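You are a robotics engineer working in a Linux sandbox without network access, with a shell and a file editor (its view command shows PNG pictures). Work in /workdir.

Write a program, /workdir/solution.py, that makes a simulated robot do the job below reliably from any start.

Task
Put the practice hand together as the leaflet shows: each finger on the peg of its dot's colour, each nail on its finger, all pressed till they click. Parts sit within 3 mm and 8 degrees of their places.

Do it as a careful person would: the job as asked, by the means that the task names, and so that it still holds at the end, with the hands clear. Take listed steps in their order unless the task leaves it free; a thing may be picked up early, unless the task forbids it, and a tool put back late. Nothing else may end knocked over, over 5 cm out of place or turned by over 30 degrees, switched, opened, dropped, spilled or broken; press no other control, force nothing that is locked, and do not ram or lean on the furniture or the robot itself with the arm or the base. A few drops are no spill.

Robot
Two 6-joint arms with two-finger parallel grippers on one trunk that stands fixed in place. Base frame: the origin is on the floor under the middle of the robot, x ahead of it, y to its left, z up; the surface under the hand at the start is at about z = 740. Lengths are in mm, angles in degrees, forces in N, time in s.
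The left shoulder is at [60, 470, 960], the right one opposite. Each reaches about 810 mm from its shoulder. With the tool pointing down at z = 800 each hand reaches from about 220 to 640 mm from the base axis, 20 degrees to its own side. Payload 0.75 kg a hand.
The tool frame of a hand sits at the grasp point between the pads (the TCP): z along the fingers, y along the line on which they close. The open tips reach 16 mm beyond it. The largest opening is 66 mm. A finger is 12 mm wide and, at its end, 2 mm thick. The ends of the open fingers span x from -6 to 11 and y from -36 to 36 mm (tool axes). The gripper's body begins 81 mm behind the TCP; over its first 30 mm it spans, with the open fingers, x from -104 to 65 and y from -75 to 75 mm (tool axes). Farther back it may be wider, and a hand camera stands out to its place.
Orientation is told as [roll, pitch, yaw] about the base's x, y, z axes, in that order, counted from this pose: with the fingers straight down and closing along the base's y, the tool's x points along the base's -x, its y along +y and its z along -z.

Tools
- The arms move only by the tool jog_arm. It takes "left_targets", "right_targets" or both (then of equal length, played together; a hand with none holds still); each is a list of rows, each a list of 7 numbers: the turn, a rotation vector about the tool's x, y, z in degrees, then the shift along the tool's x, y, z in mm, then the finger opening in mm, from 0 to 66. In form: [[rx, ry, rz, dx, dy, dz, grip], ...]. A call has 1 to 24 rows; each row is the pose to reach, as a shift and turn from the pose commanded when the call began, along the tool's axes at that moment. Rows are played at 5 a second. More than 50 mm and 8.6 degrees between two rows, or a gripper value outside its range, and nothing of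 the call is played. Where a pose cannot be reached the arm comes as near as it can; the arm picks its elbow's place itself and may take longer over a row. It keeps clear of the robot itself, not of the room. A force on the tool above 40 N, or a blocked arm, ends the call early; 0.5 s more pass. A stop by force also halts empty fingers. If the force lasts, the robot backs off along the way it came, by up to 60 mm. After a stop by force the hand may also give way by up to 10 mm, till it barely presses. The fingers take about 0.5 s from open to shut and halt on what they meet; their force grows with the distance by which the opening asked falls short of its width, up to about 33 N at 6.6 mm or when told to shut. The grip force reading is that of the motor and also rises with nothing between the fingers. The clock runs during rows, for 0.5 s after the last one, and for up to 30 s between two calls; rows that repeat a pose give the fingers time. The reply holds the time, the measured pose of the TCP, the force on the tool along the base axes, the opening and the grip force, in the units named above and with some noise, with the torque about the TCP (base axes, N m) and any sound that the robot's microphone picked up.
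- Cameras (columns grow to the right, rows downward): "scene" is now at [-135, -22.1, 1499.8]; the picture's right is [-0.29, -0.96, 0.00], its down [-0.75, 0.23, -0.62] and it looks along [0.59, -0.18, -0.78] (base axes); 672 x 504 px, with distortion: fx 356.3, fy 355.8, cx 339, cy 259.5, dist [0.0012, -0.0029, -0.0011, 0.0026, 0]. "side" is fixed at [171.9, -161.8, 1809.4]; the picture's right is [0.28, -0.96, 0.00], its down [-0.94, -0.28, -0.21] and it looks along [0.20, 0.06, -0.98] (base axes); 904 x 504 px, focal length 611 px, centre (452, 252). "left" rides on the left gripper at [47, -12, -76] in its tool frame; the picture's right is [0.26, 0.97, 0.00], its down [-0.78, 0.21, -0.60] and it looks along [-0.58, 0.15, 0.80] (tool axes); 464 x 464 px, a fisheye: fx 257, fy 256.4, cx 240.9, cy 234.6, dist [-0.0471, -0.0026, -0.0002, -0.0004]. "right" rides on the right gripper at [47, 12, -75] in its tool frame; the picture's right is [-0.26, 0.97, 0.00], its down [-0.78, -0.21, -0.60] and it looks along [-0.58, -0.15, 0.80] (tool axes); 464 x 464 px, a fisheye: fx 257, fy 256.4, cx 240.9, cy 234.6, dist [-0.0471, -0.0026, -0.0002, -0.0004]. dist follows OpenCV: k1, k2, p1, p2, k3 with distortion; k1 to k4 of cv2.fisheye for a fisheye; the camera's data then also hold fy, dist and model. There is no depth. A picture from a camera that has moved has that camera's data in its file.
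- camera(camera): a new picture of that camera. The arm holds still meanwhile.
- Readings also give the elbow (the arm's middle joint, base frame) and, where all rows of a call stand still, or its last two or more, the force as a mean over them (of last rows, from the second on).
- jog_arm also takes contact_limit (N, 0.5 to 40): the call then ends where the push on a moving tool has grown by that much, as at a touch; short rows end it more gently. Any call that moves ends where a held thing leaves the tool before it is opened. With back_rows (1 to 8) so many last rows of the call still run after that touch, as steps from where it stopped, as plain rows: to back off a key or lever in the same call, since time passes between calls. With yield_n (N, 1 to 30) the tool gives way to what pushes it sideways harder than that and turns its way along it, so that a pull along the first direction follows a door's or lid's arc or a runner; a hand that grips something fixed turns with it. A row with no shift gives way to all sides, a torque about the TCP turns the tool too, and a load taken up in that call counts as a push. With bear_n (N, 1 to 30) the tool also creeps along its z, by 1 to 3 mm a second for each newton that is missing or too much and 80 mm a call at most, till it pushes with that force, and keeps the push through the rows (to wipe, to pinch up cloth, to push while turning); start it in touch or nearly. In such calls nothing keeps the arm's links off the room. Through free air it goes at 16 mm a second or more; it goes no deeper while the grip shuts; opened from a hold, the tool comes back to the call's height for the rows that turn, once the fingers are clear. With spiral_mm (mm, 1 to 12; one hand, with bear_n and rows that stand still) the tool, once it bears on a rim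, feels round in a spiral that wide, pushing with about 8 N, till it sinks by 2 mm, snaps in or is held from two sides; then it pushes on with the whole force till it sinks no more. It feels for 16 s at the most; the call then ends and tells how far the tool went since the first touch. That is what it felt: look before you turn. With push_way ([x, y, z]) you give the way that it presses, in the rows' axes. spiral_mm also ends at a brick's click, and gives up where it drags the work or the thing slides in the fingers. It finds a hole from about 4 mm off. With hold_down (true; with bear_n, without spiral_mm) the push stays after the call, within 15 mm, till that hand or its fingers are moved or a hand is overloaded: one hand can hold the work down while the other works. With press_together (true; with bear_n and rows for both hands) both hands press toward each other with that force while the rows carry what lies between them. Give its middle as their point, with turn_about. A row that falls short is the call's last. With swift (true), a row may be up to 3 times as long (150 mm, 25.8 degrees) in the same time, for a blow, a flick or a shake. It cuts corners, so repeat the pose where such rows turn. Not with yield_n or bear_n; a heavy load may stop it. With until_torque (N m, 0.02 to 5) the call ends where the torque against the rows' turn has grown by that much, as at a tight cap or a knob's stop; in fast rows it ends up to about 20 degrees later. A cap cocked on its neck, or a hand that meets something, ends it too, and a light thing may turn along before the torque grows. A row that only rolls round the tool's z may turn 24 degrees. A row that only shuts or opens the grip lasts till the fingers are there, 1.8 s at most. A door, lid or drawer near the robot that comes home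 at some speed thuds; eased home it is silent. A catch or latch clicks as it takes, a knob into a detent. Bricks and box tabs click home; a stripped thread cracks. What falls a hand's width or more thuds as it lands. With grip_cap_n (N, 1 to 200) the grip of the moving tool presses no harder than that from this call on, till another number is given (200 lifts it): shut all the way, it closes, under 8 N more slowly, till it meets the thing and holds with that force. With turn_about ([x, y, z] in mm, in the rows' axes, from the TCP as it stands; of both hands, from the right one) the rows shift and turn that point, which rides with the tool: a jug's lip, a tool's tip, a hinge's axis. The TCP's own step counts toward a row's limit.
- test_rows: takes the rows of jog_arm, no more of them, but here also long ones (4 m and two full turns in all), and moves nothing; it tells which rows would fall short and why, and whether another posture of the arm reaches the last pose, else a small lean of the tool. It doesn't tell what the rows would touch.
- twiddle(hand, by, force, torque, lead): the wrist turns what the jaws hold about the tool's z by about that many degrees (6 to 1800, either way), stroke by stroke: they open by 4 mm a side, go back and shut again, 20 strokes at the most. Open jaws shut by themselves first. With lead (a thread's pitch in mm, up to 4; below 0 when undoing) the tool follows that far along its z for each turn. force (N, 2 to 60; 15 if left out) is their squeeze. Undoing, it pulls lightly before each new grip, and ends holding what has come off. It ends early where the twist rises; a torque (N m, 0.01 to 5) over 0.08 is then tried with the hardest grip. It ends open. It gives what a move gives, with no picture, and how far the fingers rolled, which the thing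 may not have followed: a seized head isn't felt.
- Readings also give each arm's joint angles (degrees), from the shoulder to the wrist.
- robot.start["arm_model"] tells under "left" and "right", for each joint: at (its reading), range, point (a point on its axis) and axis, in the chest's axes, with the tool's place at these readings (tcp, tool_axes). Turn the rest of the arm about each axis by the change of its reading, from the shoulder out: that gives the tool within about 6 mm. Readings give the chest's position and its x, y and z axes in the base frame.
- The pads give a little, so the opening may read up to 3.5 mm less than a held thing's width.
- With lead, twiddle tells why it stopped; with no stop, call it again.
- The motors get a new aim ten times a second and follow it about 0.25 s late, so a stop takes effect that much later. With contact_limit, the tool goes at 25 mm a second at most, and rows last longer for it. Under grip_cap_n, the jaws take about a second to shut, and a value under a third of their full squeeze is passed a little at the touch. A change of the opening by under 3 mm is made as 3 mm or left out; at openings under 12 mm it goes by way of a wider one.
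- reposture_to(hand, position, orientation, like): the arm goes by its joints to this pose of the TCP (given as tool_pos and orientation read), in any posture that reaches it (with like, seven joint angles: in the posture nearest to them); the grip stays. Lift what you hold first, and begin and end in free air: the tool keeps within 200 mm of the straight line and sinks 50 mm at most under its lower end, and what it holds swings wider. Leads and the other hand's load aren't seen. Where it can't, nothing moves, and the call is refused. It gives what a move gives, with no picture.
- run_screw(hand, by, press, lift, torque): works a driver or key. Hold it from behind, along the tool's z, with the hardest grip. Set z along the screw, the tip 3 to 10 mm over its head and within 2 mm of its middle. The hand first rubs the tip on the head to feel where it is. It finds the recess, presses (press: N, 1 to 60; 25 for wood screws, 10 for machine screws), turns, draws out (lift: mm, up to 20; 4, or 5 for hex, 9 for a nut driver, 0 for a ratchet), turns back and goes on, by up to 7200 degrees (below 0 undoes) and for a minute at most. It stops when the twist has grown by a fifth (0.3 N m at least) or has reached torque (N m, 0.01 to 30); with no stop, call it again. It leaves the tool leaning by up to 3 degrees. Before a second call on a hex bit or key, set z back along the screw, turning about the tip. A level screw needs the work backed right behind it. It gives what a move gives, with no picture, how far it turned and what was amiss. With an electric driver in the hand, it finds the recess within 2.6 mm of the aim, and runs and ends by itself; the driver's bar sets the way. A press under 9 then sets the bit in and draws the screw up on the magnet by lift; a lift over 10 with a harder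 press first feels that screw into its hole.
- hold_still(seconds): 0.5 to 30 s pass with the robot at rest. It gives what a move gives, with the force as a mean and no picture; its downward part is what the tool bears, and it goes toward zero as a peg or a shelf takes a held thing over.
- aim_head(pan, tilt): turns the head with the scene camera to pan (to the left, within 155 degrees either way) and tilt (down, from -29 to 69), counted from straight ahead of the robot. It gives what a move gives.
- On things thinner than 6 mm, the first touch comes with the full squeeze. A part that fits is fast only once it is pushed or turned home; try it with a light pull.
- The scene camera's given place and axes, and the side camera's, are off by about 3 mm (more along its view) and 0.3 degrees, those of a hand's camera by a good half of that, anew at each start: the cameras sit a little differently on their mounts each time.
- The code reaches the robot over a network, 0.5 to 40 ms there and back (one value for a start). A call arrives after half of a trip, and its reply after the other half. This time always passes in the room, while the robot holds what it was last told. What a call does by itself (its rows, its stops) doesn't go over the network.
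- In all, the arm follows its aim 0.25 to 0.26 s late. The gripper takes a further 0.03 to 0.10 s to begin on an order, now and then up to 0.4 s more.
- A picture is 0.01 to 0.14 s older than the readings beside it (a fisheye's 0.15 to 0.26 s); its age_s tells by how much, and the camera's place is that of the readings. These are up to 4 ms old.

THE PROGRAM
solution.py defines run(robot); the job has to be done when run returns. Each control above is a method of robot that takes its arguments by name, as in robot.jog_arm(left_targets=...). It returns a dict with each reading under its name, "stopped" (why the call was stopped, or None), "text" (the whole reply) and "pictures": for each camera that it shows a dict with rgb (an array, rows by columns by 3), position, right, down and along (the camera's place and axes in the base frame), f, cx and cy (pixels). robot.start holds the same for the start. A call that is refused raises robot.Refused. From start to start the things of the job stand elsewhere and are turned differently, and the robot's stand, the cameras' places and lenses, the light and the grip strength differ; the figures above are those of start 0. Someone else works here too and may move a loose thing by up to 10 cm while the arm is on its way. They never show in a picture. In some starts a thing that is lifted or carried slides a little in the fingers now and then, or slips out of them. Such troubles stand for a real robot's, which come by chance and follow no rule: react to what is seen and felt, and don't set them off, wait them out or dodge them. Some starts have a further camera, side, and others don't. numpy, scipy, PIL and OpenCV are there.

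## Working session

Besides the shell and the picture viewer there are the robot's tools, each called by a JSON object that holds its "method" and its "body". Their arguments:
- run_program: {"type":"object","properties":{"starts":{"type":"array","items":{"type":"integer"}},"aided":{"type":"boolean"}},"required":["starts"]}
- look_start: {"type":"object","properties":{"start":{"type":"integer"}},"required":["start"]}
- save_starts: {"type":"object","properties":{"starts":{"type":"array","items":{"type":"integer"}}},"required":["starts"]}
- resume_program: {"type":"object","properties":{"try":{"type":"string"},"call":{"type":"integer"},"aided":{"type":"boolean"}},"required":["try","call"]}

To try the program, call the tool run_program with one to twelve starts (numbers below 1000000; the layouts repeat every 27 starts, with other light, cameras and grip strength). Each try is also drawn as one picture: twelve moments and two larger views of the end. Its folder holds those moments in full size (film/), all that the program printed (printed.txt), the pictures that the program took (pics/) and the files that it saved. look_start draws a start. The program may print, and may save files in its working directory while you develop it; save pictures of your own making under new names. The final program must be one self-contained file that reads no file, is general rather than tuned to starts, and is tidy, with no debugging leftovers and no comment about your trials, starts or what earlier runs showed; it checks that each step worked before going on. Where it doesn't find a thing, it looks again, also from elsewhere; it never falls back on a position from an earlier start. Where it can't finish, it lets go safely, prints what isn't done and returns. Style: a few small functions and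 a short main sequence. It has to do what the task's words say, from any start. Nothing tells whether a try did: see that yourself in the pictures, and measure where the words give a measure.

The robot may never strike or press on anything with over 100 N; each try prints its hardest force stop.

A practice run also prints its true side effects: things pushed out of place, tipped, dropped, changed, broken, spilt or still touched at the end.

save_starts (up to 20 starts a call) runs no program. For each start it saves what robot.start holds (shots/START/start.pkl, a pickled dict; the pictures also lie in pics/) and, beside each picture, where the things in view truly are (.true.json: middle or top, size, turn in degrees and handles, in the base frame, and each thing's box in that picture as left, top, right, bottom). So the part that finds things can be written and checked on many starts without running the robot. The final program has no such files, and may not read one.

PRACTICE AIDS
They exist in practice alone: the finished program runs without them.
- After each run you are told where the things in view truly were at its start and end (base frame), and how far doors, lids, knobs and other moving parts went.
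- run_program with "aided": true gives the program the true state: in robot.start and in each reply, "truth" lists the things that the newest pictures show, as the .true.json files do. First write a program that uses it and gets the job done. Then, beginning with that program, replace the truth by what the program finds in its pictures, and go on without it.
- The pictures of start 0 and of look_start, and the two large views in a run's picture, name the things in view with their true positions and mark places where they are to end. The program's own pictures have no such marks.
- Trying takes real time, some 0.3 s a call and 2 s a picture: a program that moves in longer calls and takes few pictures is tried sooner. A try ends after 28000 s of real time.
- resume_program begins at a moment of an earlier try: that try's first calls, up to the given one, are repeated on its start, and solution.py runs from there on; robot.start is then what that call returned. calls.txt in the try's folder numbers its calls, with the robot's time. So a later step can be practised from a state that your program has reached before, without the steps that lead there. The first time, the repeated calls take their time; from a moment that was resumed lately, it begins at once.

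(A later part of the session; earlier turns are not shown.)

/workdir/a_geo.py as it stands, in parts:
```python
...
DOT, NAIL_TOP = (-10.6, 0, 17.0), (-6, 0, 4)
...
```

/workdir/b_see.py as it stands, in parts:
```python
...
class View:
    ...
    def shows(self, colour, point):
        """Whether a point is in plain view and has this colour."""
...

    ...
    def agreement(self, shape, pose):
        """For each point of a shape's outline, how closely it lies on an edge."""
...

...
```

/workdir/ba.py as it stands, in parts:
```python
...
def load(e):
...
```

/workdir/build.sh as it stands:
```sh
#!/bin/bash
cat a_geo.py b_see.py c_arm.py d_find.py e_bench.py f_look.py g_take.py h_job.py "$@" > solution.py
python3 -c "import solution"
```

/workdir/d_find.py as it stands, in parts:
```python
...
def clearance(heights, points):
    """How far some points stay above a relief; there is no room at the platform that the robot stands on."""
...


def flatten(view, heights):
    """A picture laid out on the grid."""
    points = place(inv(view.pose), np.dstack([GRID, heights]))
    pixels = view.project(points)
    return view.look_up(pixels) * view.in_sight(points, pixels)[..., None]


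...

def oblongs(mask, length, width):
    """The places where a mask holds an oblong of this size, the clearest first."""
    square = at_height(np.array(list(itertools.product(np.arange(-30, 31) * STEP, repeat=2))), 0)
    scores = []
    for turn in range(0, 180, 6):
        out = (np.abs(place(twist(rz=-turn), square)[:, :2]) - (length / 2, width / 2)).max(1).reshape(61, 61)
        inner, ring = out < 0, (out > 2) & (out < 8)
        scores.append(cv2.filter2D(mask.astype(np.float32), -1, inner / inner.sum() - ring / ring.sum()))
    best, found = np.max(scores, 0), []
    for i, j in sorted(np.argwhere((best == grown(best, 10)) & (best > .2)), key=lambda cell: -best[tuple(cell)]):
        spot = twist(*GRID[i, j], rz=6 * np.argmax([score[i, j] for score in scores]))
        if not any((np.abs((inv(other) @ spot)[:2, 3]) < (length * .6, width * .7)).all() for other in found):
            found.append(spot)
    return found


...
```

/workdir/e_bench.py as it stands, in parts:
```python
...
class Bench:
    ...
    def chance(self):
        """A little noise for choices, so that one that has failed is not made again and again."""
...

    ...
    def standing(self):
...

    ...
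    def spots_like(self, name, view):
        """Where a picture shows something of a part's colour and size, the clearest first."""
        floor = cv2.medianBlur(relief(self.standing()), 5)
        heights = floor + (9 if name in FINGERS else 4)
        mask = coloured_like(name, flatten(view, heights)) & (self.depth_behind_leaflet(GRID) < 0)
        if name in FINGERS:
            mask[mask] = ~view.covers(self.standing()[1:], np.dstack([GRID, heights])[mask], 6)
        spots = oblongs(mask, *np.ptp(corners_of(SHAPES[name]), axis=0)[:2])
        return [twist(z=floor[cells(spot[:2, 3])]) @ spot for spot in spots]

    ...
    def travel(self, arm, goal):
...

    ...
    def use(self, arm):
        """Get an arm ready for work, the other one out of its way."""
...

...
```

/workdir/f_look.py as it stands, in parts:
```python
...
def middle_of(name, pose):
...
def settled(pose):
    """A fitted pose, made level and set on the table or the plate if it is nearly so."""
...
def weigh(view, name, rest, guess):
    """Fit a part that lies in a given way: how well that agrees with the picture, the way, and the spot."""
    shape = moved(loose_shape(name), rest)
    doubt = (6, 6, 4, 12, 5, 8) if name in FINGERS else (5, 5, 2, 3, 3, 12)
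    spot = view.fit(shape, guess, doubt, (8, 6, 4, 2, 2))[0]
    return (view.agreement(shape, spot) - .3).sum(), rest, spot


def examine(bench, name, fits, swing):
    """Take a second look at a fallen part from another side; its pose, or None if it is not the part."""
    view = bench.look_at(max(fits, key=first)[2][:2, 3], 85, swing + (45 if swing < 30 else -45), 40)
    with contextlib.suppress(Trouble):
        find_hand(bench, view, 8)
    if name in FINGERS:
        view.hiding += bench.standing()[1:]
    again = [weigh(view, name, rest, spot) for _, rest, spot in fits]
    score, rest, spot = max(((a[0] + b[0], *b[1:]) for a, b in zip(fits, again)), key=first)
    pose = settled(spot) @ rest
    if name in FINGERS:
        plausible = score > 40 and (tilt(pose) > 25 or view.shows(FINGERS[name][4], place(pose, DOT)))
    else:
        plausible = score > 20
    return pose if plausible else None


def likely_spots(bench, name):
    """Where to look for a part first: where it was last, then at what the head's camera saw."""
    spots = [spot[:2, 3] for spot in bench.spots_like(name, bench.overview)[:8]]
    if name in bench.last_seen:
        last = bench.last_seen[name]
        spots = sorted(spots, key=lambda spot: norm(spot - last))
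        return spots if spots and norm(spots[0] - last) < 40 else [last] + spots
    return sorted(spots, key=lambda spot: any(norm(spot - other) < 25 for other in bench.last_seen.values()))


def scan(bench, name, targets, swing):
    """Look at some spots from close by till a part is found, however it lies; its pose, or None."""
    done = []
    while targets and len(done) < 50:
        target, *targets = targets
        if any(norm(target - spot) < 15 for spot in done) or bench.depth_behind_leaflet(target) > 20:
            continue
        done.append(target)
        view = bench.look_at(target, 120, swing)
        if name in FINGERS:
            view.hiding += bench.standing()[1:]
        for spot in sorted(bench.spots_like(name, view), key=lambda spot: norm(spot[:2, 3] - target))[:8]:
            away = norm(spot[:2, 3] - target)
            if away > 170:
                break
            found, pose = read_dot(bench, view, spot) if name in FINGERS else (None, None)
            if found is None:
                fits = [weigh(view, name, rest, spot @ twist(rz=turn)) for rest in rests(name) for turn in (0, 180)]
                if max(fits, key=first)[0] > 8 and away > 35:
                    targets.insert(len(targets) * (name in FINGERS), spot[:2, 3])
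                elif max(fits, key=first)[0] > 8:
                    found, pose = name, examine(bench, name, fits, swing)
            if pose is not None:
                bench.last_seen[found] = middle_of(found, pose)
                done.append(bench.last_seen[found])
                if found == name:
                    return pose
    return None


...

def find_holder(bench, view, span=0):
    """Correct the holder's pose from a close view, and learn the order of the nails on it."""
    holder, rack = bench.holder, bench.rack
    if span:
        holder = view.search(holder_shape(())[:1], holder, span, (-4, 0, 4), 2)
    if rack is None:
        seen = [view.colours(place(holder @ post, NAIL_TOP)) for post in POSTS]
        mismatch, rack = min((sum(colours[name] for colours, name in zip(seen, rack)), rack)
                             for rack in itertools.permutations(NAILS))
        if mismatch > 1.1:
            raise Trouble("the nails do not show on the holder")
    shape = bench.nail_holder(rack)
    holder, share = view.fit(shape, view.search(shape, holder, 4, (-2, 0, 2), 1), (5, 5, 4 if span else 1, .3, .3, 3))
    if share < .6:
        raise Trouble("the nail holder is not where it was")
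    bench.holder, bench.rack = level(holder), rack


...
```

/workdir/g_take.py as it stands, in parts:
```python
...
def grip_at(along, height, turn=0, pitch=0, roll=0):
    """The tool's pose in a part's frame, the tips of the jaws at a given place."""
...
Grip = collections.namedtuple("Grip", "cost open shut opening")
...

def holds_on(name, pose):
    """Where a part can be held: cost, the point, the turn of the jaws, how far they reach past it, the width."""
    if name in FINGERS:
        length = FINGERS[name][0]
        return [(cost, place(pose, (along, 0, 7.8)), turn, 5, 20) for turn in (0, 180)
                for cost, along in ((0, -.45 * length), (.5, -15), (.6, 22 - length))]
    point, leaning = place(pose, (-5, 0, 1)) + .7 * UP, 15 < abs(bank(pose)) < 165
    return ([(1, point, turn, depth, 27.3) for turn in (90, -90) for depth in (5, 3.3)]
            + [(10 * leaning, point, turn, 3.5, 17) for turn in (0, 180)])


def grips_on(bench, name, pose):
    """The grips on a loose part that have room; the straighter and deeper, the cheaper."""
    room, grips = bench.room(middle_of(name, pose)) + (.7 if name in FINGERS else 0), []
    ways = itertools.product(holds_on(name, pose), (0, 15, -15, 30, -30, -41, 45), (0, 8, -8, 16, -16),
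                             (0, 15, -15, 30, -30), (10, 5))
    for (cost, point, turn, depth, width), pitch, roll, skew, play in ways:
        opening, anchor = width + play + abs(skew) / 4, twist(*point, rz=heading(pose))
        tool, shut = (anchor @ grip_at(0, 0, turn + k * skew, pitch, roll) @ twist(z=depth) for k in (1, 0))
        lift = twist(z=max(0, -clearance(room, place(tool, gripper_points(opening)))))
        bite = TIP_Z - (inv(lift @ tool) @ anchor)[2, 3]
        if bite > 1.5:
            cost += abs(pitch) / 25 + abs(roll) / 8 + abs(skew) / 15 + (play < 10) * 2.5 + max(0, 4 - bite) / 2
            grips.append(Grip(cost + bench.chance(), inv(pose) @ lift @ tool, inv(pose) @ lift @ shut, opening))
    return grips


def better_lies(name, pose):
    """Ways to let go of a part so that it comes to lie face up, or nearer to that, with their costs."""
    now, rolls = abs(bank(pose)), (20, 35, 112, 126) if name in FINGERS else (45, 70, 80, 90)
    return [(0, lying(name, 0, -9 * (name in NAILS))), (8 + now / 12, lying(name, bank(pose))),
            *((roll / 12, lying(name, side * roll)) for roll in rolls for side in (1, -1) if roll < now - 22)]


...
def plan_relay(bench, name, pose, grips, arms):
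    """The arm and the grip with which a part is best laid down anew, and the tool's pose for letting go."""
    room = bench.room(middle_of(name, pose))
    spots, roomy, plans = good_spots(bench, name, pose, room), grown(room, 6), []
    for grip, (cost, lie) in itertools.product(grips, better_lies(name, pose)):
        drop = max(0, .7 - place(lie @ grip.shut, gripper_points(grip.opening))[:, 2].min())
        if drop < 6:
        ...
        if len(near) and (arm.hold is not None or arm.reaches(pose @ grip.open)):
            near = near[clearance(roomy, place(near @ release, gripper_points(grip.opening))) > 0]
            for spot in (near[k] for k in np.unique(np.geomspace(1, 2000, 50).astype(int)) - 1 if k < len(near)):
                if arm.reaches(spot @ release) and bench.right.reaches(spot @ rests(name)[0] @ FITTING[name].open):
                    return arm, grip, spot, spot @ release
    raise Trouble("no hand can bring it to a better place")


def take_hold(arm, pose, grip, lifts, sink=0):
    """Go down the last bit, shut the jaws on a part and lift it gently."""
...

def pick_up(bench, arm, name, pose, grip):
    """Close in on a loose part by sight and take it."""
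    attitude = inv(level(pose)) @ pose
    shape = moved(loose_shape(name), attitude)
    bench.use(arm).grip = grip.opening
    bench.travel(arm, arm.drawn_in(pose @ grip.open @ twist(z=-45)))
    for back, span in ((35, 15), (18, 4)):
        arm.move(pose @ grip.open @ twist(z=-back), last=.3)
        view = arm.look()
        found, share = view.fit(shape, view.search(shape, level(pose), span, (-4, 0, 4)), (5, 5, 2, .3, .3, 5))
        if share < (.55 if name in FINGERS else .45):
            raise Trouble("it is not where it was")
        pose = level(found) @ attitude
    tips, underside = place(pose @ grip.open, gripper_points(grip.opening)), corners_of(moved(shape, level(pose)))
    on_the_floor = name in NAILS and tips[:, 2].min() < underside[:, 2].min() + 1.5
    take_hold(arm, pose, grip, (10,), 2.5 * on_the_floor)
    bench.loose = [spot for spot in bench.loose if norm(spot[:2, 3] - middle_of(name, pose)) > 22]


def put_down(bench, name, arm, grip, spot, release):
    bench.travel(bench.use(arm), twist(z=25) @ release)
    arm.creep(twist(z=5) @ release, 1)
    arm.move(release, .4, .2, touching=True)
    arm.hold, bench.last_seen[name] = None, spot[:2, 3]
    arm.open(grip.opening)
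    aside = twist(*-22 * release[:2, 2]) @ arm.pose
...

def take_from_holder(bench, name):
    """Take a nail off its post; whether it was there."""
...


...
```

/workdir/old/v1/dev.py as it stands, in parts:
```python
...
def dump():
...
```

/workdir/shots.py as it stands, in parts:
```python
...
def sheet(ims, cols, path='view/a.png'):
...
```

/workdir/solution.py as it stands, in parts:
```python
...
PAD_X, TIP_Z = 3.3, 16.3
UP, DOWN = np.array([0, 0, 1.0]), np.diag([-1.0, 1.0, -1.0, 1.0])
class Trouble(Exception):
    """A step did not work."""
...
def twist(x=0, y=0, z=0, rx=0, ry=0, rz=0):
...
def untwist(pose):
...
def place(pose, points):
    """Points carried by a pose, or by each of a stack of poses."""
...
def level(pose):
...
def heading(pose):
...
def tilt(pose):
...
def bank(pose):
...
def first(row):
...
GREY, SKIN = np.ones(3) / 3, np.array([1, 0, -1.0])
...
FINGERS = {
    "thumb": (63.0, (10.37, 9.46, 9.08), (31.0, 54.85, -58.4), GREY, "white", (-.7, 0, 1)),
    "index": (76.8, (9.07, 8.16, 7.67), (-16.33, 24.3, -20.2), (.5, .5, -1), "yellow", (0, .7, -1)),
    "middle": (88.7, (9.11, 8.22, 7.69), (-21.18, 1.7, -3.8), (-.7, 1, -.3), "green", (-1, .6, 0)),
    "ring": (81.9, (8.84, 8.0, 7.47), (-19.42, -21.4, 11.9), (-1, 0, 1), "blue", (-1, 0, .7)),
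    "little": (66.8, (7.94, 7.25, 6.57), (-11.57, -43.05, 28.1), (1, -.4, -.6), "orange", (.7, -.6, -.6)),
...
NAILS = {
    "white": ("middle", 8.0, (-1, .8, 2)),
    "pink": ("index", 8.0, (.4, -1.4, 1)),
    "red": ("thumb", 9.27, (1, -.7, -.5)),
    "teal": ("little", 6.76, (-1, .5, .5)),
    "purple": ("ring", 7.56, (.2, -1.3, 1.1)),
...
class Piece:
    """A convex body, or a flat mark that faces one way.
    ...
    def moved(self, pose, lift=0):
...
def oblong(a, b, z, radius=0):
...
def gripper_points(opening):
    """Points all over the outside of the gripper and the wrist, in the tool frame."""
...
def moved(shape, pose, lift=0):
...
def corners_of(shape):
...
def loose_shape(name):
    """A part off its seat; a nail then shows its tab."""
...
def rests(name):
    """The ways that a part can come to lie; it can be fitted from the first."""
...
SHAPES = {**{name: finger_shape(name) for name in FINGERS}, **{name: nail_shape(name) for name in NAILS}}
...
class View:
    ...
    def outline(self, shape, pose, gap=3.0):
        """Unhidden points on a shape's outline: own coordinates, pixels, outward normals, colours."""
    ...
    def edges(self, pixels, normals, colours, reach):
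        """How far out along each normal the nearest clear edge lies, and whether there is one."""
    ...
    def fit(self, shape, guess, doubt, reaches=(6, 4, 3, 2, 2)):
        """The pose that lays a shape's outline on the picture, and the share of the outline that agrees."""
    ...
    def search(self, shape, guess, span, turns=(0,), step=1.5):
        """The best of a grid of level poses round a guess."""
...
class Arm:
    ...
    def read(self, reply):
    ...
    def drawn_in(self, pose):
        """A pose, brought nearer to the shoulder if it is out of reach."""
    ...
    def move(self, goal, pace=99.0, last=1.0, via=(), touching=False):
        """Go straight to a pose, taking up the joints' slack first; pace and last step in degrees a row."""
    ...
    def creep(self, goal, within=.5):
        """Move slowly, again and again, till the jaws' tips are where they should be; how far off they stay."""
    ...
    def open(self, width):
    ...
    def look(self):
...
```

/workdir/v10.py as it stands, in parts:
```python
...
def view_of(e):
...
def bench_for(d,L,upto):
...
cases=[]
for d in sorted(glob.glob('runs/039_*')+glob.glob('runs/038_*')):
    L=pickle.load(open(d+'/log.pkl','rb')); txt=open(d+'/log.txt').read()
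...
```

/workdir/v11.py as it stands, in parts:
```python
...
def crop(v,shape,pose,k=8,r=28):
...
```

View /workdir/view/a.png

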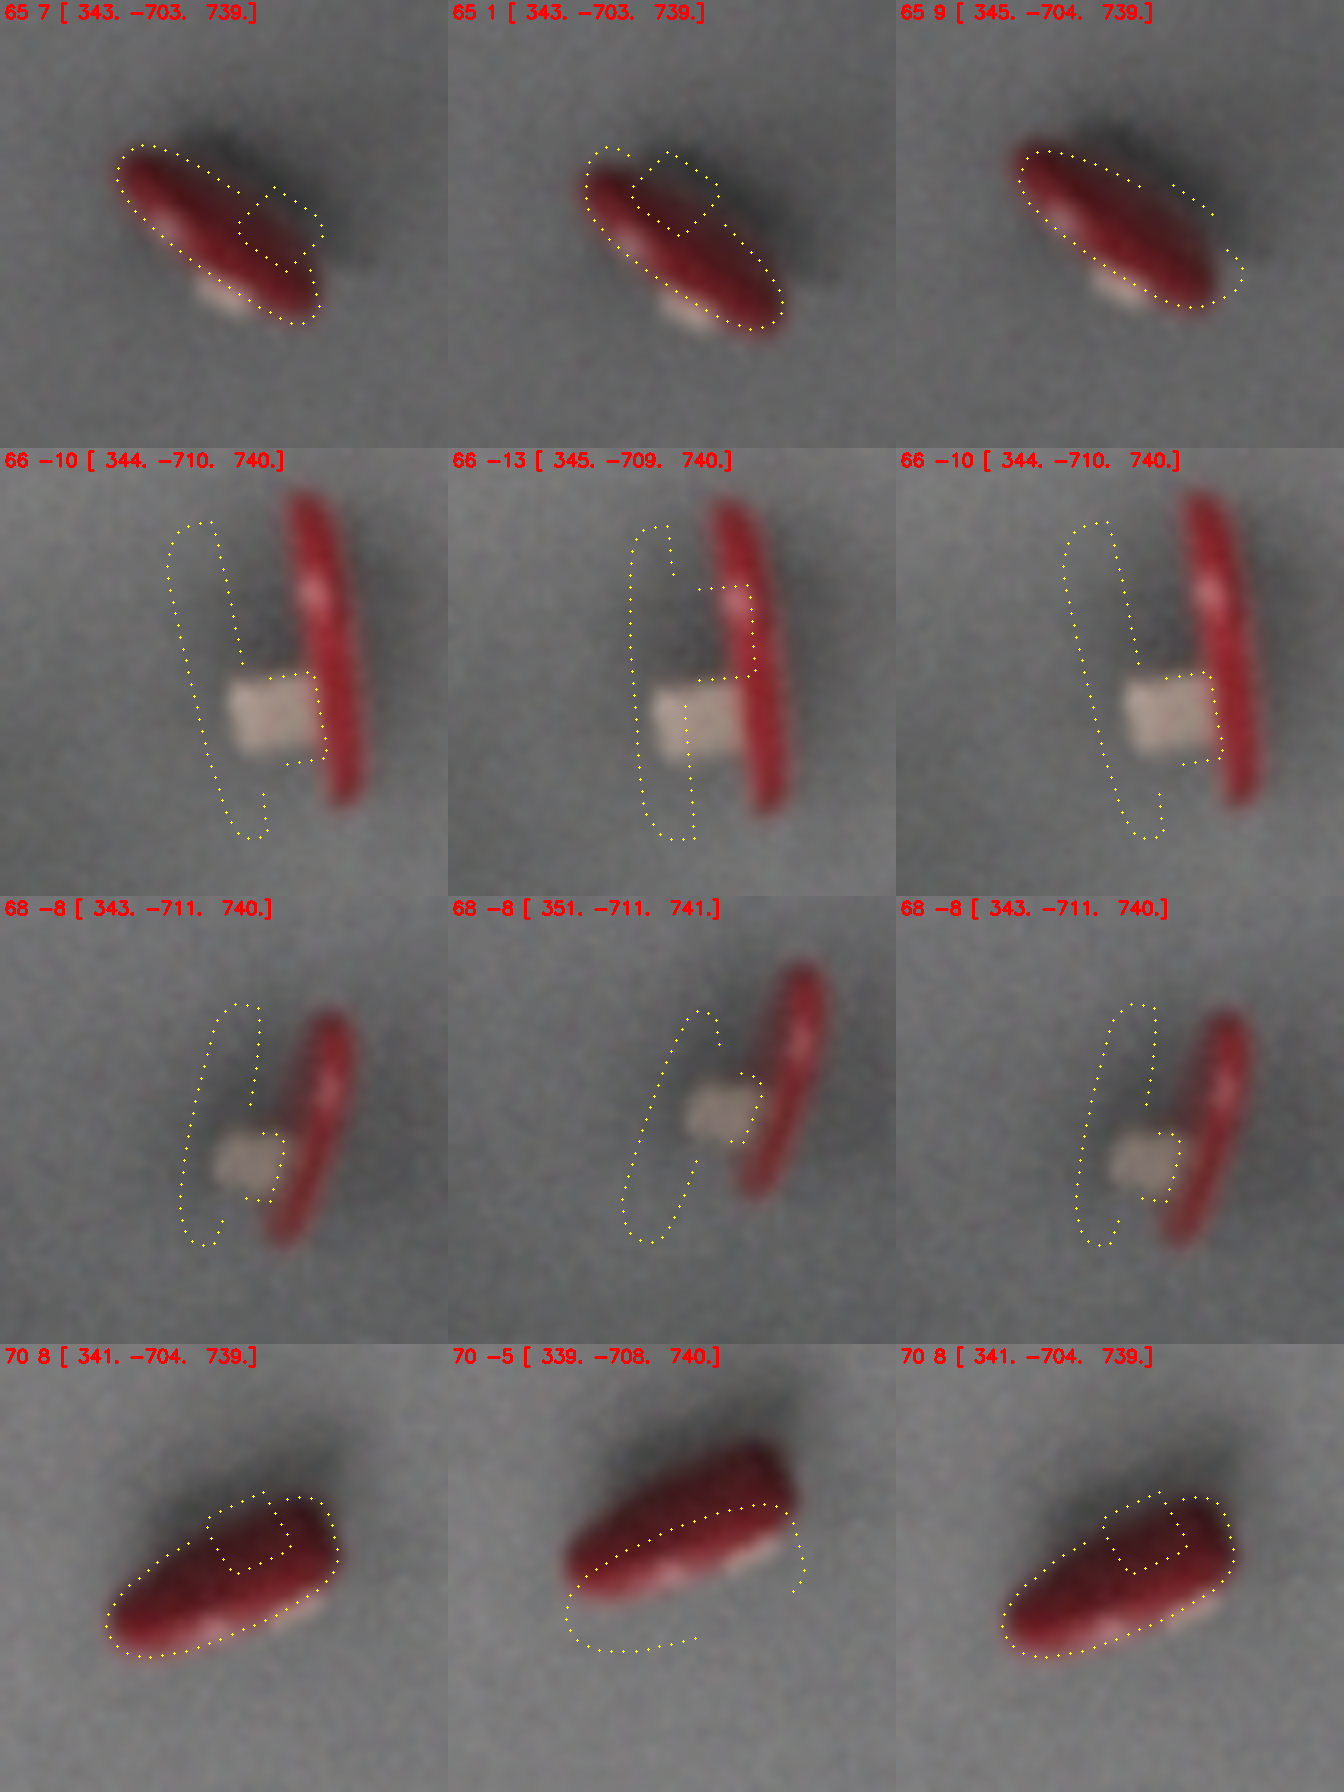

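```bash
cd /workdir && python3 - <<'E'
s=open('d_find.py').read()
s=s.replace('''def oblongs(mask, length, width):
    """The places where a mask holds an oblong of this size, the clearest first."""''','''def oblongs(mask, length, width, share):
    """The places where a mask fills a share of an oblong of this size, the clearest first."""''').replace("(best > .2)","(best > share)")
open('d_find.py','w').write(s)
s=open('e_bench.py').read()
s=s.replace("axis=0)[:2])\n        return [twist","axis=0)[:2], .25 if name in FINGERS else .12)\n        return [twist")
open('e_bench.py','w').write(s)
s=open('f_look.py').read()
s=s.replace("spot = view.fit(shape, guess, doubt, (8, 6, 4, 2, 2))[0]","spot = view.fit(shape, view.search(shape, guess, 9), doubt)[0]")
s=s.replace('''def find_holder(''','''def refit(view, name, pose, span):
    """Correct a loose part's pose from a close view; it keeps its attitude unless another fits much better."""
    attitude = inv(level(pose)) @ pose
    shape = moved(loose_shape(name), attitude)
    kept, share = view.fit(shape, view.search(shape, level(pose), span, (-4, 0, 4)), (5, 5, 2, .3, .3, 5))
    tilted, tilted_share = view.fit(shape, kept, (5, 5, 8, 4, 8, 5), (10, 6, 4, 3, 2, 2))
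    if max(share, tilted_share) < (.55 if name in FINGERS else .45):
        raise Trouble("it is not where it was")
    return (tilted if name in FINGERS and tilted_share > share + .15 else level(kept)) @ attitude


def find_holder(''')
open('f_look.py','w').write(s)
s=open('g_take.py').read()
a=s.index('def holds_on('); b=s.index('def better_lies(')
s=s[:a]+'''def holds_on(name, pose):
    """Where a part can be held: cost, the point, the jaws' turn and skew, how far they reach past it, the width."""
    skews = (0, 15, -15, 30, -30)
    if name in FINGERS:
        length = FINGERS[name][0]
        return [(cost, place(pose, (along, 0, 7.8)), turn, skew, 5, 20) for turn in (0, 180) for skew in skews
                for cost, along in ((0, -.45 * length), (.5, -15), (.6, 22 - length))]
    point, leaning = place(pose, (-5, 0, 1)) + .7 * UP, 15 < abs(bank(pose)) < 165
    return ([(1, point, turn, 0, depth, 27.3) for turn in (90, -90) for depth in (5, 3.3)]
            + [(10 * leaning, point, turn, skew, 3.5, 17) for turn in (0, 180) for skew in skews])


def grips_on(bench, name, pose):
    """The grips on a loose part that have room; the straighter and deeper, the cheaper."""
    room, grips = bench.room(middle_of(name, pose)) + (.7 if name in FINGERS else 0), []
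    ways = itertools.product(holds_on(name, pose), (0, 15, -15, 30, -30, -41, 45), (0, 8, -8, 16, -16), (10, 5))
    for (cost, point, turn, skew, depth, width), pitch, roll, play in ways:
        opening, anchor = width + play + abs(skew) / 4, twist(*point, rz=heading(pose))
        tool, shut = (anchor @ grip_at(0, 0, turn + k * skew, pitch, roll) @ twist(z=depth) for k in (1, 0))
        lift = twist(z=max(0, -clearance(room, place(tool, gripper_points(opening)))))
        bite = TIP_Z - (inv(lift @ tool) @ anchor)[2, 3]
        if name in FINGERS:
            askew = (bank(pose) - (-roll if turn else roll) + 45) % 90 - 45
            shut = anchor @ twist(rx=askew) @ inv(anchor) @ shut
        if bite > 1.5:
            cost += abs(pitch) / 25 + abs(roll) / 8 + abs(skew) / 15 + (play < 10) * 2.5 + max(0, 4 - bite) / 2
            grips.append(Grip(cost + bench.chance(), inv(pose) @ lift @ tool, inv(pose) @ lift @ shut, opening))
    return grips


'''+s[b:]
s=s.replace("(20, 35, 112, 126)","(20, 42, 112, 132)")
s=s.replace("place(lie @ grip.shut, gripper_points(grip.opening))","place(lie @ grip.shut, gripper_points(grip.opening - 5))")
s=s.replace("place(near @ release, gripper_points(grip.opening))","place(near @ release, gripper_points(grip.opening - 5))")
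a=s.index('def pick_up('); b=s.index('def take_from_holder(')
s=s[:a]+'''def pick_up(bench, arm, name, pose, grip):
    """Close in on a loose part by sight and take it; for a flat nail the jaws go down till they touch."""
    bench.use(arm).grip = grip.opening
    bench.travel(arm, arm.drawn_in(pose @ grip.open @ twist(z=-45)))
    for back, span in ((35, 15), (18, 4)):
        arm.move(pose @ grip.open @ twist(z=-back), last=.3)
        pose = refit(arm.look(), name, pose, span)
    tips, part = place(pose @ grip.open, gripper_points(grip.opening)), place(pose, corners_of(loose_shape(name)))
    take_hold(arm, pose, grip, (10,), 2.5 * (name in NAILS and tips[:, 2].min() < part[:, 2].min() + 1.5))
    bench.loose = [spot for spot in bench.loose if norm(spot[:2, 3] - middle_of(name, pose)) > 22]


def put_down(bench, name, arm, grip, spot, release):
    """Let go of a part; if the jaws lean sideways, the upper one rolls it on as they leave."""
    bench.travel(bench.use(arm), twist(z=25) @ release)
    arm.creep(twist(z=5) @ release, 1)
    arm.move(release, .4, .2, touching=True)
    arm.hold, bench.last_seen[name] = None, spot[:2, 3]
    arm.open(arm.width + 8)
    aside = twist(*-20 * release[2, 1] * release[:2, 1]) @ arm.pose
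    arm.move(aside, .6, .3, touching=True)
    arm.move(arm.drawn_in(aside @ twist(z=-30)), 1, .5)


'''+s[b:]
s=s.replace("return arm, grip, spot, spot @ release","return arm, grip, spot, spot @ release")
open('g_take.py','w').write(s)
E
./build.sh; python3 v11.py; sed -i "s/runs\/039_\*')+glob.glob('runs\/038_\*')/runs\/039_*')+glob.glob('runs\/040_*')/" v10.py; time python3 v10.py; cat > v12.py <<'E'
from v10 import view_of, bench_for
from solution import *
import pickle,glob,re
for d in sorted(glob.glob('runs/041_*')):
    L=pickle.load(open(d+'/log.pkl','rb')); txt=open(d+'/log.txt').read(); name=re.search(r'RESULT (\w+)',txt).group(1)
    truth={int(m[0]):(eval(m[1]),int(m[3])) for m in re.findall(r'\[(\d+)\] examine.*\n   at \[.*?\] \[\((\[.*?\]), (.*?), (\d+)\)',txt)}
    for i,(c,t) in truth.items():
        b=bench_for(d,L,i); v1,v2=view_of(L[i-1]),view_of(L[i])
        for v in (v1,v2): v.hiding+=b.standing()[1:]
        sp=b.spots_like(name,v1); s=min(sp,key=lambda s:norm(s[:2,3]-c[:2]))
        fits=[weigh(v1,name,r,s@twist(rz=k)) for r in rests(name) for k in (0,180)]
        again=[weigh(v2,name,r,sp_) for _,r,sp_ in fits]
        tot=sorted(((a[0]+b_[0],*b_[1:]) for a,b_ in zip(fits,again)),key=first)[::-1]
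        old=[f[3] for f in L[i]['fits'] if f[0]=='examine'][0]
        print(d[5:],i,'true',t,c[2],'old',round(bank(old)),'new',[(round(f[0]),round(bank(f[2]@f[1])),round(heading(f[2])),round(f[2][2,3])) for f in tot[:3]])
    if d.endswith('1003'):
        p=[f[3] for f in L[16]['fits'] if f[0]=='read_dot'][0]
        for i,span in ((17,15),(18,4)): p=refit(view_of(L[i]),name,p,span); print('propped',untwist(p).round(1),tilt(p))
E
python3 v12.py
```

```text
65 [ 346. -710.  740.    0.    0.    0.] [(10, -41, 167), (9, 40, -1), (7, -91, -2), (5, 89, -4), (2, -91, 177), (2, 91, -176)]
66 [ 346. -714.  740.    0.    0.    0.] [(-4, 40, -178), (-6, 40, -4), (-6, 0, -178), (-6, -39, -1), (-7, 0, -5), (-8, -90, 179)]
68 [ 346. -714.  740.    0.    0.    0.] [(5, 40, -172), (-4, 0, -174), (-6, 0, -9), (-6, 40, -7), (-7, -39, -179), (-7, -90, 178)]
70 [ 340. -712.  740.    0.    0.    0.] [(8, 90, -178), (7, -92, 1), (7, -90, 177), (7, 89, 1), (2, -1, -179), (1, 39, 2)]
039_start1000 94 white bank 90 n46 rank 18 d 10 [(-2, -90, 180), (-3, 0, 177), (-4, 0, 91)]
039_start1004 29 purple bank 180 n2 rank 0 d 7 [(6, 0, 158), (5, 179, 164), (3, -46, 179)]
039_start1006 59 red bank 180 n1 rank 0 d 8 [(8, 39, 163), (-4, -90, 179), (-4, 90, 90)]
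white n 36.25 rank 2.875 36.0 other n 1.0 wrong 6 8 close 23 score 27.95258956788859 [-4. -2. -2. -0.  3.  5.]
real	1m33.085s
user	1m30.462s
sys	0m2.970s
Traceback (most recent call last):
  File "/workdir/v12.py", line 9, in <module>
    for v in (v1,v2): v.hiding+=b.standing()[1:]
                                ~~~~~~~~~~^^
  File "/workdir/solution.py", line 831, in standing
    return moved(self.hand(), level(self.base)) + moved(self.nail_holder(self.rack or NAILS), self.holder)
                                                                                              ^^^^^^^^^^^
AttributeError: 'Bench' object has no attribute 'holder'
```

```bash
cd /workdir && cat > v13.py <<'E'
from v11 import *
d='runs/040_start1006'; L=pickle.load(open(d+'/log.pkl','rb')); ims=[];lab=[]
for i in (65,66,68,70):
    v=view_of(L[i]); rest=rests('red')[4]; shape=moved(loose_shape('red'),rest)
    g=twist(343,-703,740,rz=-1); s=v.search(shape,g,9)
    for p in (s,v.fit(shape,s,(5,5,2,3,3,12))[0],v.fit(shape,g,(5,5,2,3,3,12))[0]):
        ims.append(crop(v,shape,p)); lab.append('%d %.0f %s'%(i,(v.agreement(shape,p)-.3).sum(),untwist(p).round()))
sheet(ims,'view/a.png',3,1,lab)
E
python3 v13.py
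```

```text
(no output)
```

View /workdir/view/a.png

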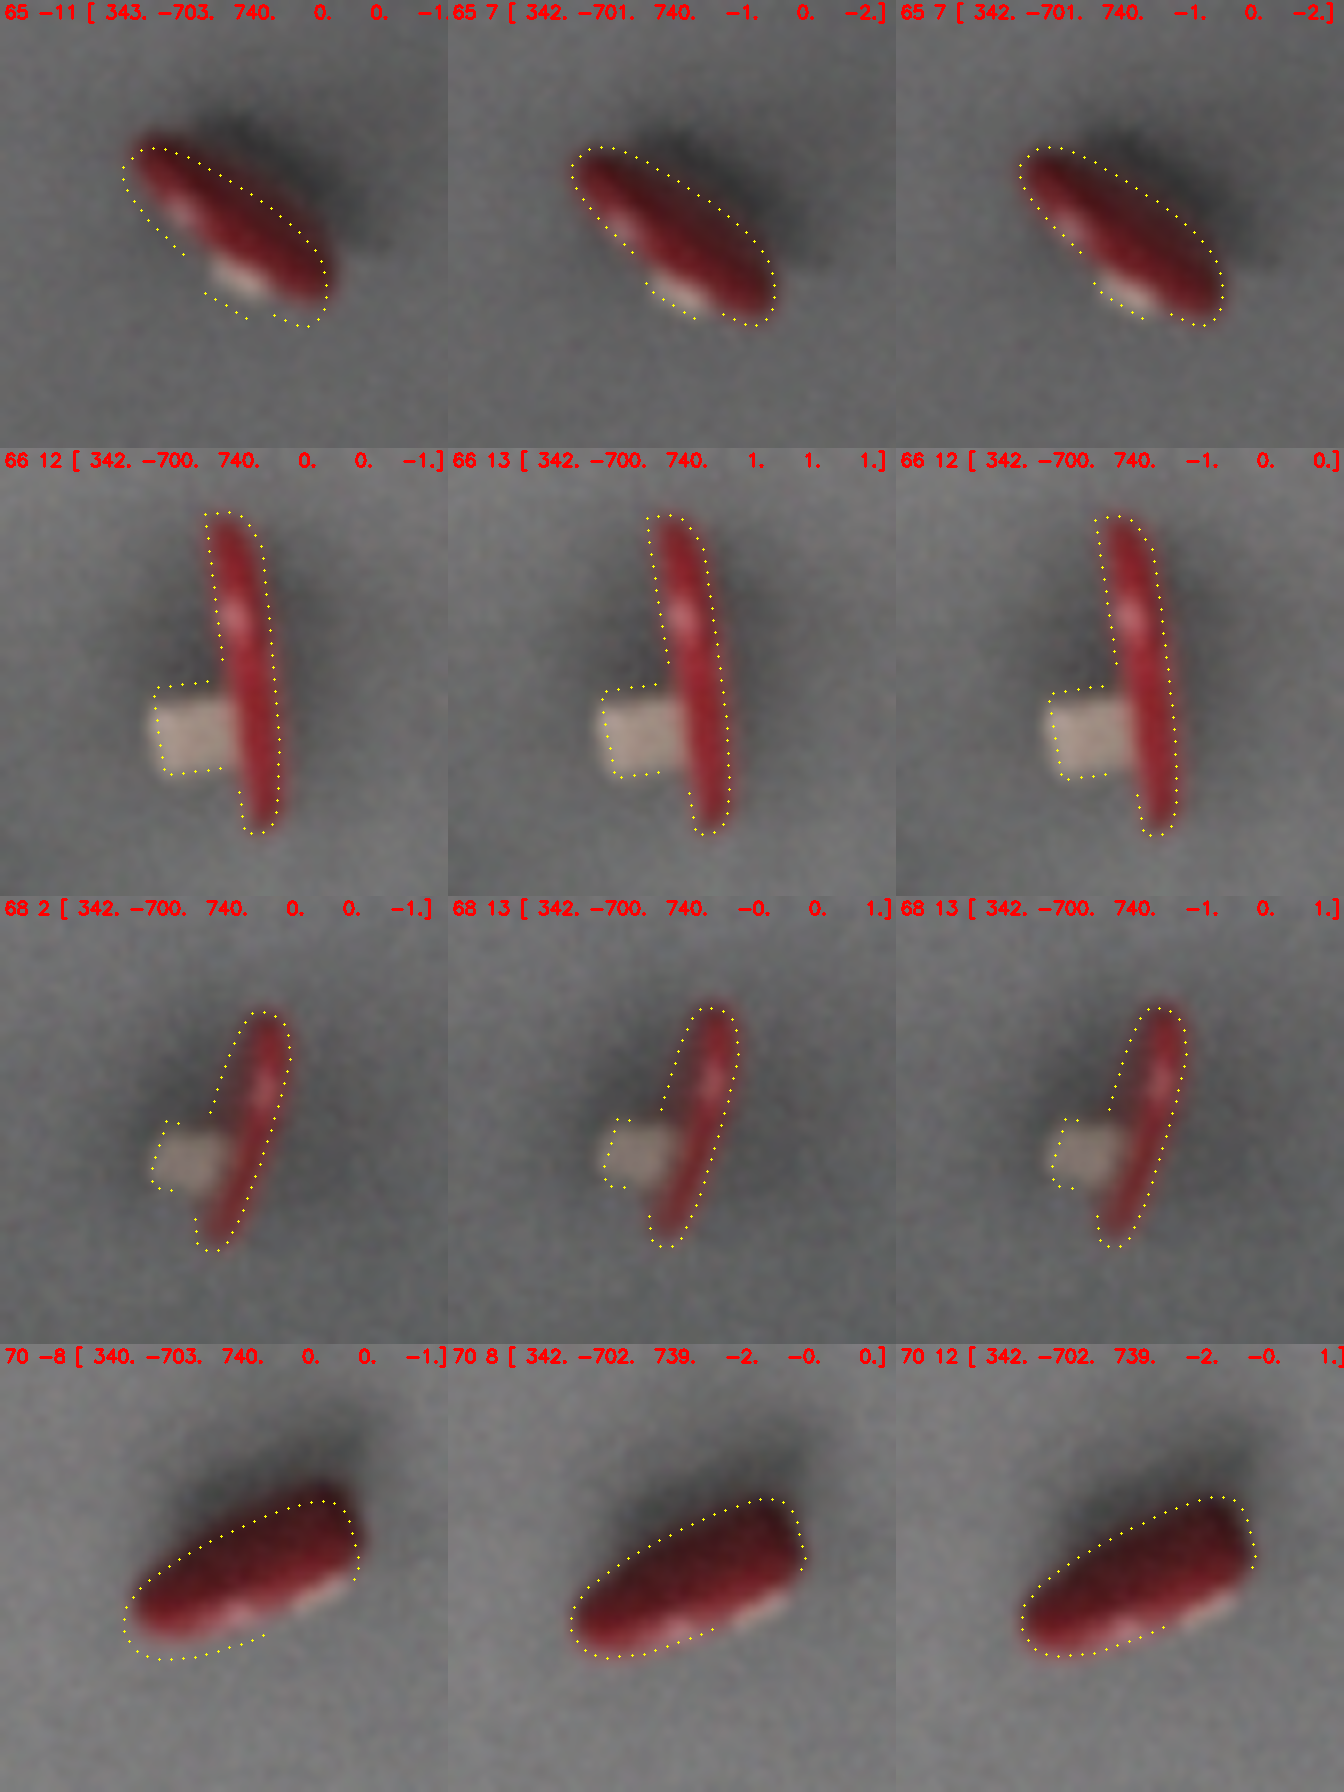

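```bash
cd /workdir && cat > v14.py <<'E'
from v10 import view_of, bench_for
import solution as S
from solution import *
import pickle,glob,re,sys,os
if not os.path.exists('/tmp/pairs.pkl'):
    P=[]
    for d in sorted(glob.glob('runs/038_*')+glob.glob('runs/039_*')+glob.glob('runs/040_*')):
        L=pickle.load(open(d+'/log.pkl','rb')); txt=open(d+'/log.txt').read(); name=re.search(r'RESULT (\w+)',txt).group(1)
        items=[(i,f[3]) for i,e in enumerate(L) for f in e['fits'] if f[0]=='examine']
        if d.endswith('040_start1006'): items.append((66,twist(342,-700.5,740)@rests('red')[4]))
        for i,p in items:
            b=bench_for(d,L,i); b.last_seen={name:0}; v1,v2=view_of(L[i-1]),view_of(L[i]); sp=b.spots_like(name,v1)
            s=min(sp,key=lambda s:norm(s[:2,3]-middle_of(name,p)))
            P.append((d[5:],i,name,p,s,v1,v2))
    pickle.dump(P,open('/tmp/pairs.pkl','wb'))
P=pickle.load(open('/tmp/pairs.pkl','rb'))
def agr(v,shape,pose,sig):
    _,px,n,c=v.outline(shape,pose,1.5)
    if len(px)<24: return np.zeros(1)
    o,cl=v.edges(px,n,c,2); return np.exp(-(o/sig)**2)*cl
def shp(name,tab):
    t=[oblong(tab[0],1.6,0),oblong(tab[0],1.6,-tab[1])]; sh=moved(SHAPES[name],np.diag([1.013]*3+[1]))
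    return sh+[Piece(t,GREY),Piece(t,-sh[0].colour,1.5,-UP)]
def w(v,name,rest,g,mode,tab):
    shape=moved(shp(name,tab),rest); doubt=(5,5,2,3,3,12); out=[]
    if mode in 'ac': out.append(v.fit(shape,g,doubt,(8,6,4,2,2))[0])
    if mode in 'bc': out.append(v.fit(shape,v.search(shape,g,7.5),doubt,(6,4,3,2,2))[0])
    if mode=='d':
        # start where the shape's middle lies on the line of sight
        mid=place(g,corners_of(shape[:1]).mean(0)); eye=v.pose[:3,3]; seen=g[:3,3]+4*UP
        at=eye+(seen-eye)*(eye[2]-mid[2])/(eye[2]-seen[2]); out.append(v.fit(shape,twist(*(at-mid)[:2])@g if w.first else g,doubt,(8,6,4,2,2))[0])
    p=max(out,key=lambda p:agr(v,shape,p,.6).sum())
    return np.array([(agr(v,shape,p,s)-k).sum() for s,k in ((.45,.3),(.7,.4),(1,.5))]),rest,p
for arg in sys.argv[1:]:
    mode,tab=arg[0],eval(arg[1:]); R=[]
    for d,i,name,p,s,v1,v2 in P:
        w.first=True; A=[w(v1,name,r,s@twist(rz=t),mode,tab) for r in rests(name) for t in (0,180)]
        w.first=False; B=[w(v2,name,r,q,mode,tab) for _,r,q in A]
        T=np.array([a[0]+b[0] for a,b in zip(A,B)]); ok=np.array([norm(untwist(inv(p)@b[2]@b[1])[3:])<15 for b in B])
        R.append([(T[ok,k].max() if ok.any() else -99,(T[ok,k].max() if ok.any() else -99)-T[~ok,k].max(),max(a[0][k] for a in A)) for k in range(3)])
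    R=np.array(R)
    for k in range(3): print(arg,k,len(R),'wrong',[(P[j][0][-6:],P[j][1]) for j in np.where(R[:,k,1]<0)[0]],'close',(R[:,k,1]<6).sum(),'margin %.1f'%np.median(R[:,k,1]),'low',np.sort(R[:,k,0])[:4].round(),'first',np.sort(R[:,k,2])[:4].round(),flush=True)
E
python3 v14.py; (python3 v14.py 'a(3.5,6.3)' 'd(3.5,6.3)' 'd(3.2,6.9)' > /tmp/a.txt & python3 v14.py 'b(3.5,6.3)' 'a(3.2,6.9)'  > /tmp/b.txt; wait); cat /tmp/a.txt /tmp/b.txt
```

```text
a(3.5,6.3) 0 87 wrong [('rt1006', 66)] close 1 margin 28.4 low [ 2. 32. 33. 34.] first [ 8.  9.  9. 12.]
a(3.5,6.3) 1 87 wrong [('rt1006', 66)] close 1 margin 27.8 low [ 3. 30. 30. 31.] first [ 9. 10. 11. 12.]
a(3.5,6.3) 2 87 wrong [('rt1006', 66)] close 1 margin 23.7 low [ 1. 20. 21. 21.] first [ 6.  8.  9. 12.]
d(3.5,6.3) 0 87 wrong [] close 2 margin 27.8 low [23. 32. 32. 33.] first [ 8.  9. 12. 13.]
d(3.5,6.3) 1 87 wrong [] close 0 margin 26.6 low [26. 29. 30. 31.] first [11. 11. 12. 13.]
d(3.5,6.3) 2 87 wrong [] close 0 margin 23.7 low [20. 21. 21. 26.] first [ 9.  9. 10. 11.]
d(3.2,6.9) 0 87 wrong [] close 1 margin 27.8 low [28. 31. 32. 34.] first [ 7.  9. 10. 12.]
d(3.2,6.9) 1 87 wrong [] close 0 margin 28.1 low [31. 31. 32. 32.] first [10. 10. 11. 11.]
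d(3.2,6.9) 2 87 wrong [] close 0 margin 26.2 low [21. 22. 23. 30.] first [ 8.  9. 10. 10.]
b(3.5,6.3) 0 87 wrong [('rt1000', 67), ('rt1000', 71)] close 3 margin 28.9 low [-99.  -2.  22.  31.] first [-1.  5.  9. 10.]
b(3.5,6.3) 1 87 wrong [('rt1000', 67), ('rt1000', 71)] close 2 margin 27.2 low [-99.  -3.  26.  29.] first [-2.  7. 11. 12.]
b(3.5,6.3) 2 87 wrong [('rt1000', 67), ('rt1000', 71)] close 2 margin 24.7 low [-99.  -5.  20.  21.] first [-2.  7. 10. 10.]
a(3.2,6.9) 0 87 wrong [] close 2 margin 29.0 low [22. 29. 31. 34.] first [ 8.  9.  9. 11.]
a(3.2,6.9) 1 87 wrong [] close 0 margin 28.4 low [21. 31. 31. 32.] first [ 9. 11. 11. 11.]
a(3.2,6.9) 2 87 wrong [] close 0 margin 26.2 low [18. 21. 22. 23.] first [ 7.  7.  9. 11.]
```

```bash
cd /workdir && python3 - <<'E'
s=open('f_look.py').read()
s=s.replace("spot = view.fit(shape, view.search(shape, guess, 9), doubt)[0]","spot = view.fit(shape, guess, doubt, (8, 6, 4, 2, 2))[0]")
s=s.replace('''def examine(''','''def weigh_all(view, name, spot):
    """Fit a part at a spot in all the ways that it can lie; the higher it stands, the nearer it is to the camera."""
    ray = view.pose[:3, 3] - spot[:3, 3]
    heights = [place(rest, corners_of(SHAPES[name]).mean(0))[2] - seen_at(name) for rest in rests(name)]
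    return [weigh(view, name, rest, twist(*ray[:2] * height / ray[2]) @ spot @ twist(rz=turn))
            for rest, height in zip(rests(name), heights) for turn in (0, 180)]


def examine(''')
s=s.replace('''                fits = [weigh(view, name, rest, spot @ twist(rz=turn)) for rest in rests(name) for turn in (0, 180)]
                if max(fits, key=first)[0] > 8 and away > 35:
                    targets.insert(len(targets) * (name in FINGERS), spot[:2, 3])
                elif max(fits, key=first)[0] > 8:
''','''                fits = weigh_all(view, name, spot)
                if max(fits, key=first)[0] < (8 if name in FINGERS else 5):
                    continue
                if away > 35:
                    targets.insert(len(targets) * (name in FINGERS), spot[:2, 3])
                else:
''')
open('f_look.py','w').write(s)
s=open('e_bench.py').read()
s=s.replace("heights = floor + (9 if name in FINGERS else 4)","heights = floor + seen_at(name)")
open('e_bench.py','w').write(s)
s=open('d_find.py').read()
s=s.replace('''def flatten(''','''def seen_at(name):
    """The height at which a loose part is sought."""
    return 9 if name in FINGERS else 4


def flatten(''')
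open('d_find.py','w').write(s)
s=open('v12.py').read()
s=s.replace("b=bench_for(d,L,i);","b=bench_for(d,L,i); b.holder=twist(*[float(x) for x in re.findall(r'rectangle 52 \\S+ \\[ *(\\S+) +(\\S+)',txt)[0]],769);")
s=s.replace("fits=[weigh(v1,name,r,s@twist(rz=k)) for r in rests(name) for k in (0,180)]","fits=weigh_all(v1,name,s)")
open('v12.py','w').write(s)
E
./build.sh; python3 v12.py
```

```text
041_start1001 22 true 90 751.0 old 90 new [(83, 90, -19, 745), (76, 94, -19, 743), (7, -175, 160, 742)]
041_start1001 31 true 90 751.0 old 90 new [(23, 76, 27, 737), (-16, 84, 27, 738), (-24, 160, -151, 740)]
041_start1001 35 true 90 751.0 old 90 new [(71, 91, -1, 740), (55, 88, -2, 739), (31, -94, -7, 740)]
041_start1001 39 true 90 751.0 old 90 new [(28, 95, -177, 743), (12, 90, 1, 739), (9, -87, 179, 744)]
041_start1001 49 true 90 751.0 old 90 new [(78, 90, -9, 742), (66, 93, -8, 743), (28, 67, 174, 748)]
041_start1001 53 true 90 751.0 old 90 new [(62, 92, -31, 742), (59, 89, -32, 742), (21, -92, -38, 742)]
041_start1001 57 true 90 751.0 old 87 new [(58, 87, -32, 741), (56, 91, -30, 742), (17, -121, 147, 748)]
041_start1001 61 true 90 751.0 old 90 new [(64, 92, -32, 742), (53, 88, -33, 741), (21, 86, 151, 748)]
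propped [ 3.577e+02 -4.084e+02  7.413e+02  2.000e-01  1.200e+01 -5.500e+01] 11.55308164909417
propped [ 3.580e+02 -4.085e+02  7.415e+02  2.000e-01  1.200e+01 -5.500e+01] 11.553081649094107
041_start1005 21 true 90 749.0 old 90 new [(86, 89, -140, 741), (70, 89, -139, 741), (63, -95, -143, 741)]
041_start1005 25 true 90 749.0 old 96 new [(98, 96, -73, 741), (89, 94, -72, 742), (40, -171, -74, 740)]
041_start1005 30 true 90 749.0 old 90 new [(93, 86, -9, 740), (88, 70, -9, 738), (58, -97, -11, 741)]
041_start1005 35 true 93 755.0 old 97 new [(92, 94, -36, 742), (55, 8, -36, 746), (51, 91, -35, 745)]
041_start1005 46 true 90 748.0 old -52 new [(77, -53, -36, 738), (65, -91, -35, 735), (64, 36, -34, 736)]
041_start1005 54 true 90 748.0 old 45 new [(83, 43, -34, 740), (75, -40, -35, 740), (72, -90, -33, 738)]
041_start1005 58 true 90 748.0 old -88 new [(86, -86, -35, 738), (79, -61, -36, 736), (67, 95, -33, 738)]
041_start1005 67 true 176 748.0 old -178 new [(136, -178, 13, 739), (109, 50, 15, 741), (96, 8, 14, 743)]
041_start1005 71 true 90 749.0 old 90 new [(125, 94, 0, 741), (70, 48, -2, 741), (63, 14, -3, 743)]
041_start1005 75 true 90 749.0 old 90 new [(122, 94, -4, 741), (72, 52, -5, 741), (62, 12, -6, 743)]
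041_start1005 80 true 90 749.0 old 90 new [(114, 93, -4, 741), (70, 47, -6, 741), (70, 11, -7, 743)]
041_start1005 84 true 90 749.0 old 90 new [(100, 96, 3, 741), (63, -168, 2, 742), (59, 44, 0, 742)]
041_start1005 88 true 90 749.0 old 90 new [(129, 94, 4, 741), (88, -43, -1, 743), (80, 14, 1, 744)]
041_start1005 92 true 90 749.0 old 90 new [(116, 94, 3, 740), (76, -44, -1, 742), (61, -166, 1, 741)]
041_start1005 96 true 90 749.0 old 90 new [(126, 94, -4, 741), (74, -168, -5, 741), (68, 13, -6, 743)]
041_start1005 100 true 90 749.0 old 90 new [(116, 95, 7, 741), (62, -167, 5, 742), (59, -97, 4, 741)]
041_start1005 105 true 90 749.0 old 90 new [(124, 94, 6, 741), (78, 51, 6, 740), (68, 14, 4, 743)]
041_start1007 18 true 90 748.0 old 96 new [(96, 94, 76, 739), (89, 93, 75, 738), (78, -88, 74, 739)]
041_start1007 35 true 176 748.0 old 180 new [(153, 179, -177, 738), (128, -10, -177, 743), (125, -91, 180, 742)]
041_start1007 39 true 176 748.0 old 173 new [(162, 173, -149, 738), (132, -8, -150, 741), (117, -43, -150, 741)]
041_start1007 43 true 176 748.0 old 173 new [(168, 173, -153, 739), (131, -8, -154, 741), (123, -42, -154, 741)]
041_start1007 48 true 90 757.0 old 94 new [(115, 94, 83, 741), (89, 64, 83, 734), (80, -4, 81, 739)]
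041_start1007 52 true 90 757.0 old 84 new [(117, 84, 80, 745), (91, 69, 78, 739), (77, -118, 76, 741)]
041_start1007 56 true 90 762.0 old 90 new [(136, 89, 59, 753), (99, 87, 60, 753), (68, -93, 56, 753)]
```

```bash
cd /workdir && python3 - <<'E'
s=open('f_look.py').read()
a=s.index("    again = [weigh(view"); b=s.index("def likely_spots")
s=s[:a]+'''    found = [(40 if name in FINGERS else 20, None)]
    for before, rest, spot in fits:
        score, _, spot = weigh(view, name, rest, spot)
        pose = settled(spot) @ rest
        if name in NAILS:
            found.append((before + score, pose))
        elif tilt(pose) > 25 or view.shows(FINGERS[name][4], place(pose, DOT)):
            on_a_corner = abs(np.sin(np.radians(2 * bank(pose))))
            found.append(((before + score) * (1 - on_a_corner / 4), pose))
    return max(found, key=first)[1]


'''+s[b:]
open('f_look.py','w').write(s)
E
sed -n '/^def examine/,/^def likely/p' f_look.py; ./build.sh dev.py z8.py
```

```text
def examine(bench, name, fits, swing):
    """Take a second look at a fallen part from another side; its pose, or None if it is not the part."""
    view = bench.look_at(max(fits, key=first)[2][:2, 3], 85, swing + (45 if swing < 30 else -45), 40)
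    with contextlib.suppress(Trouble):
        find_hand(bench, view, 8)
    if name in FINGERS:
        view.hiding += bench.standing()[1:]
    found = [(40 if name in FINGERS else 20, None)]
    for before, rest, spot in fits:
        score, _, spot = weigh(view, name, rest, spot)
        pose = settled(spot) @ rest
        if name in NAILS:
            found.append((before + score, pose))
        elif tilt(pose) > 25 or view.shows(FINGERS[name][4], place(pose, DOT)):
            on_a_corner = abs(np.sin(np.radians(2 * bank(pose))))
            found.append(((before + score) * (1 - on_a_corner / 4), pose))
    return max(found, key=first)[1]


def likely_spots(bench, name):
```

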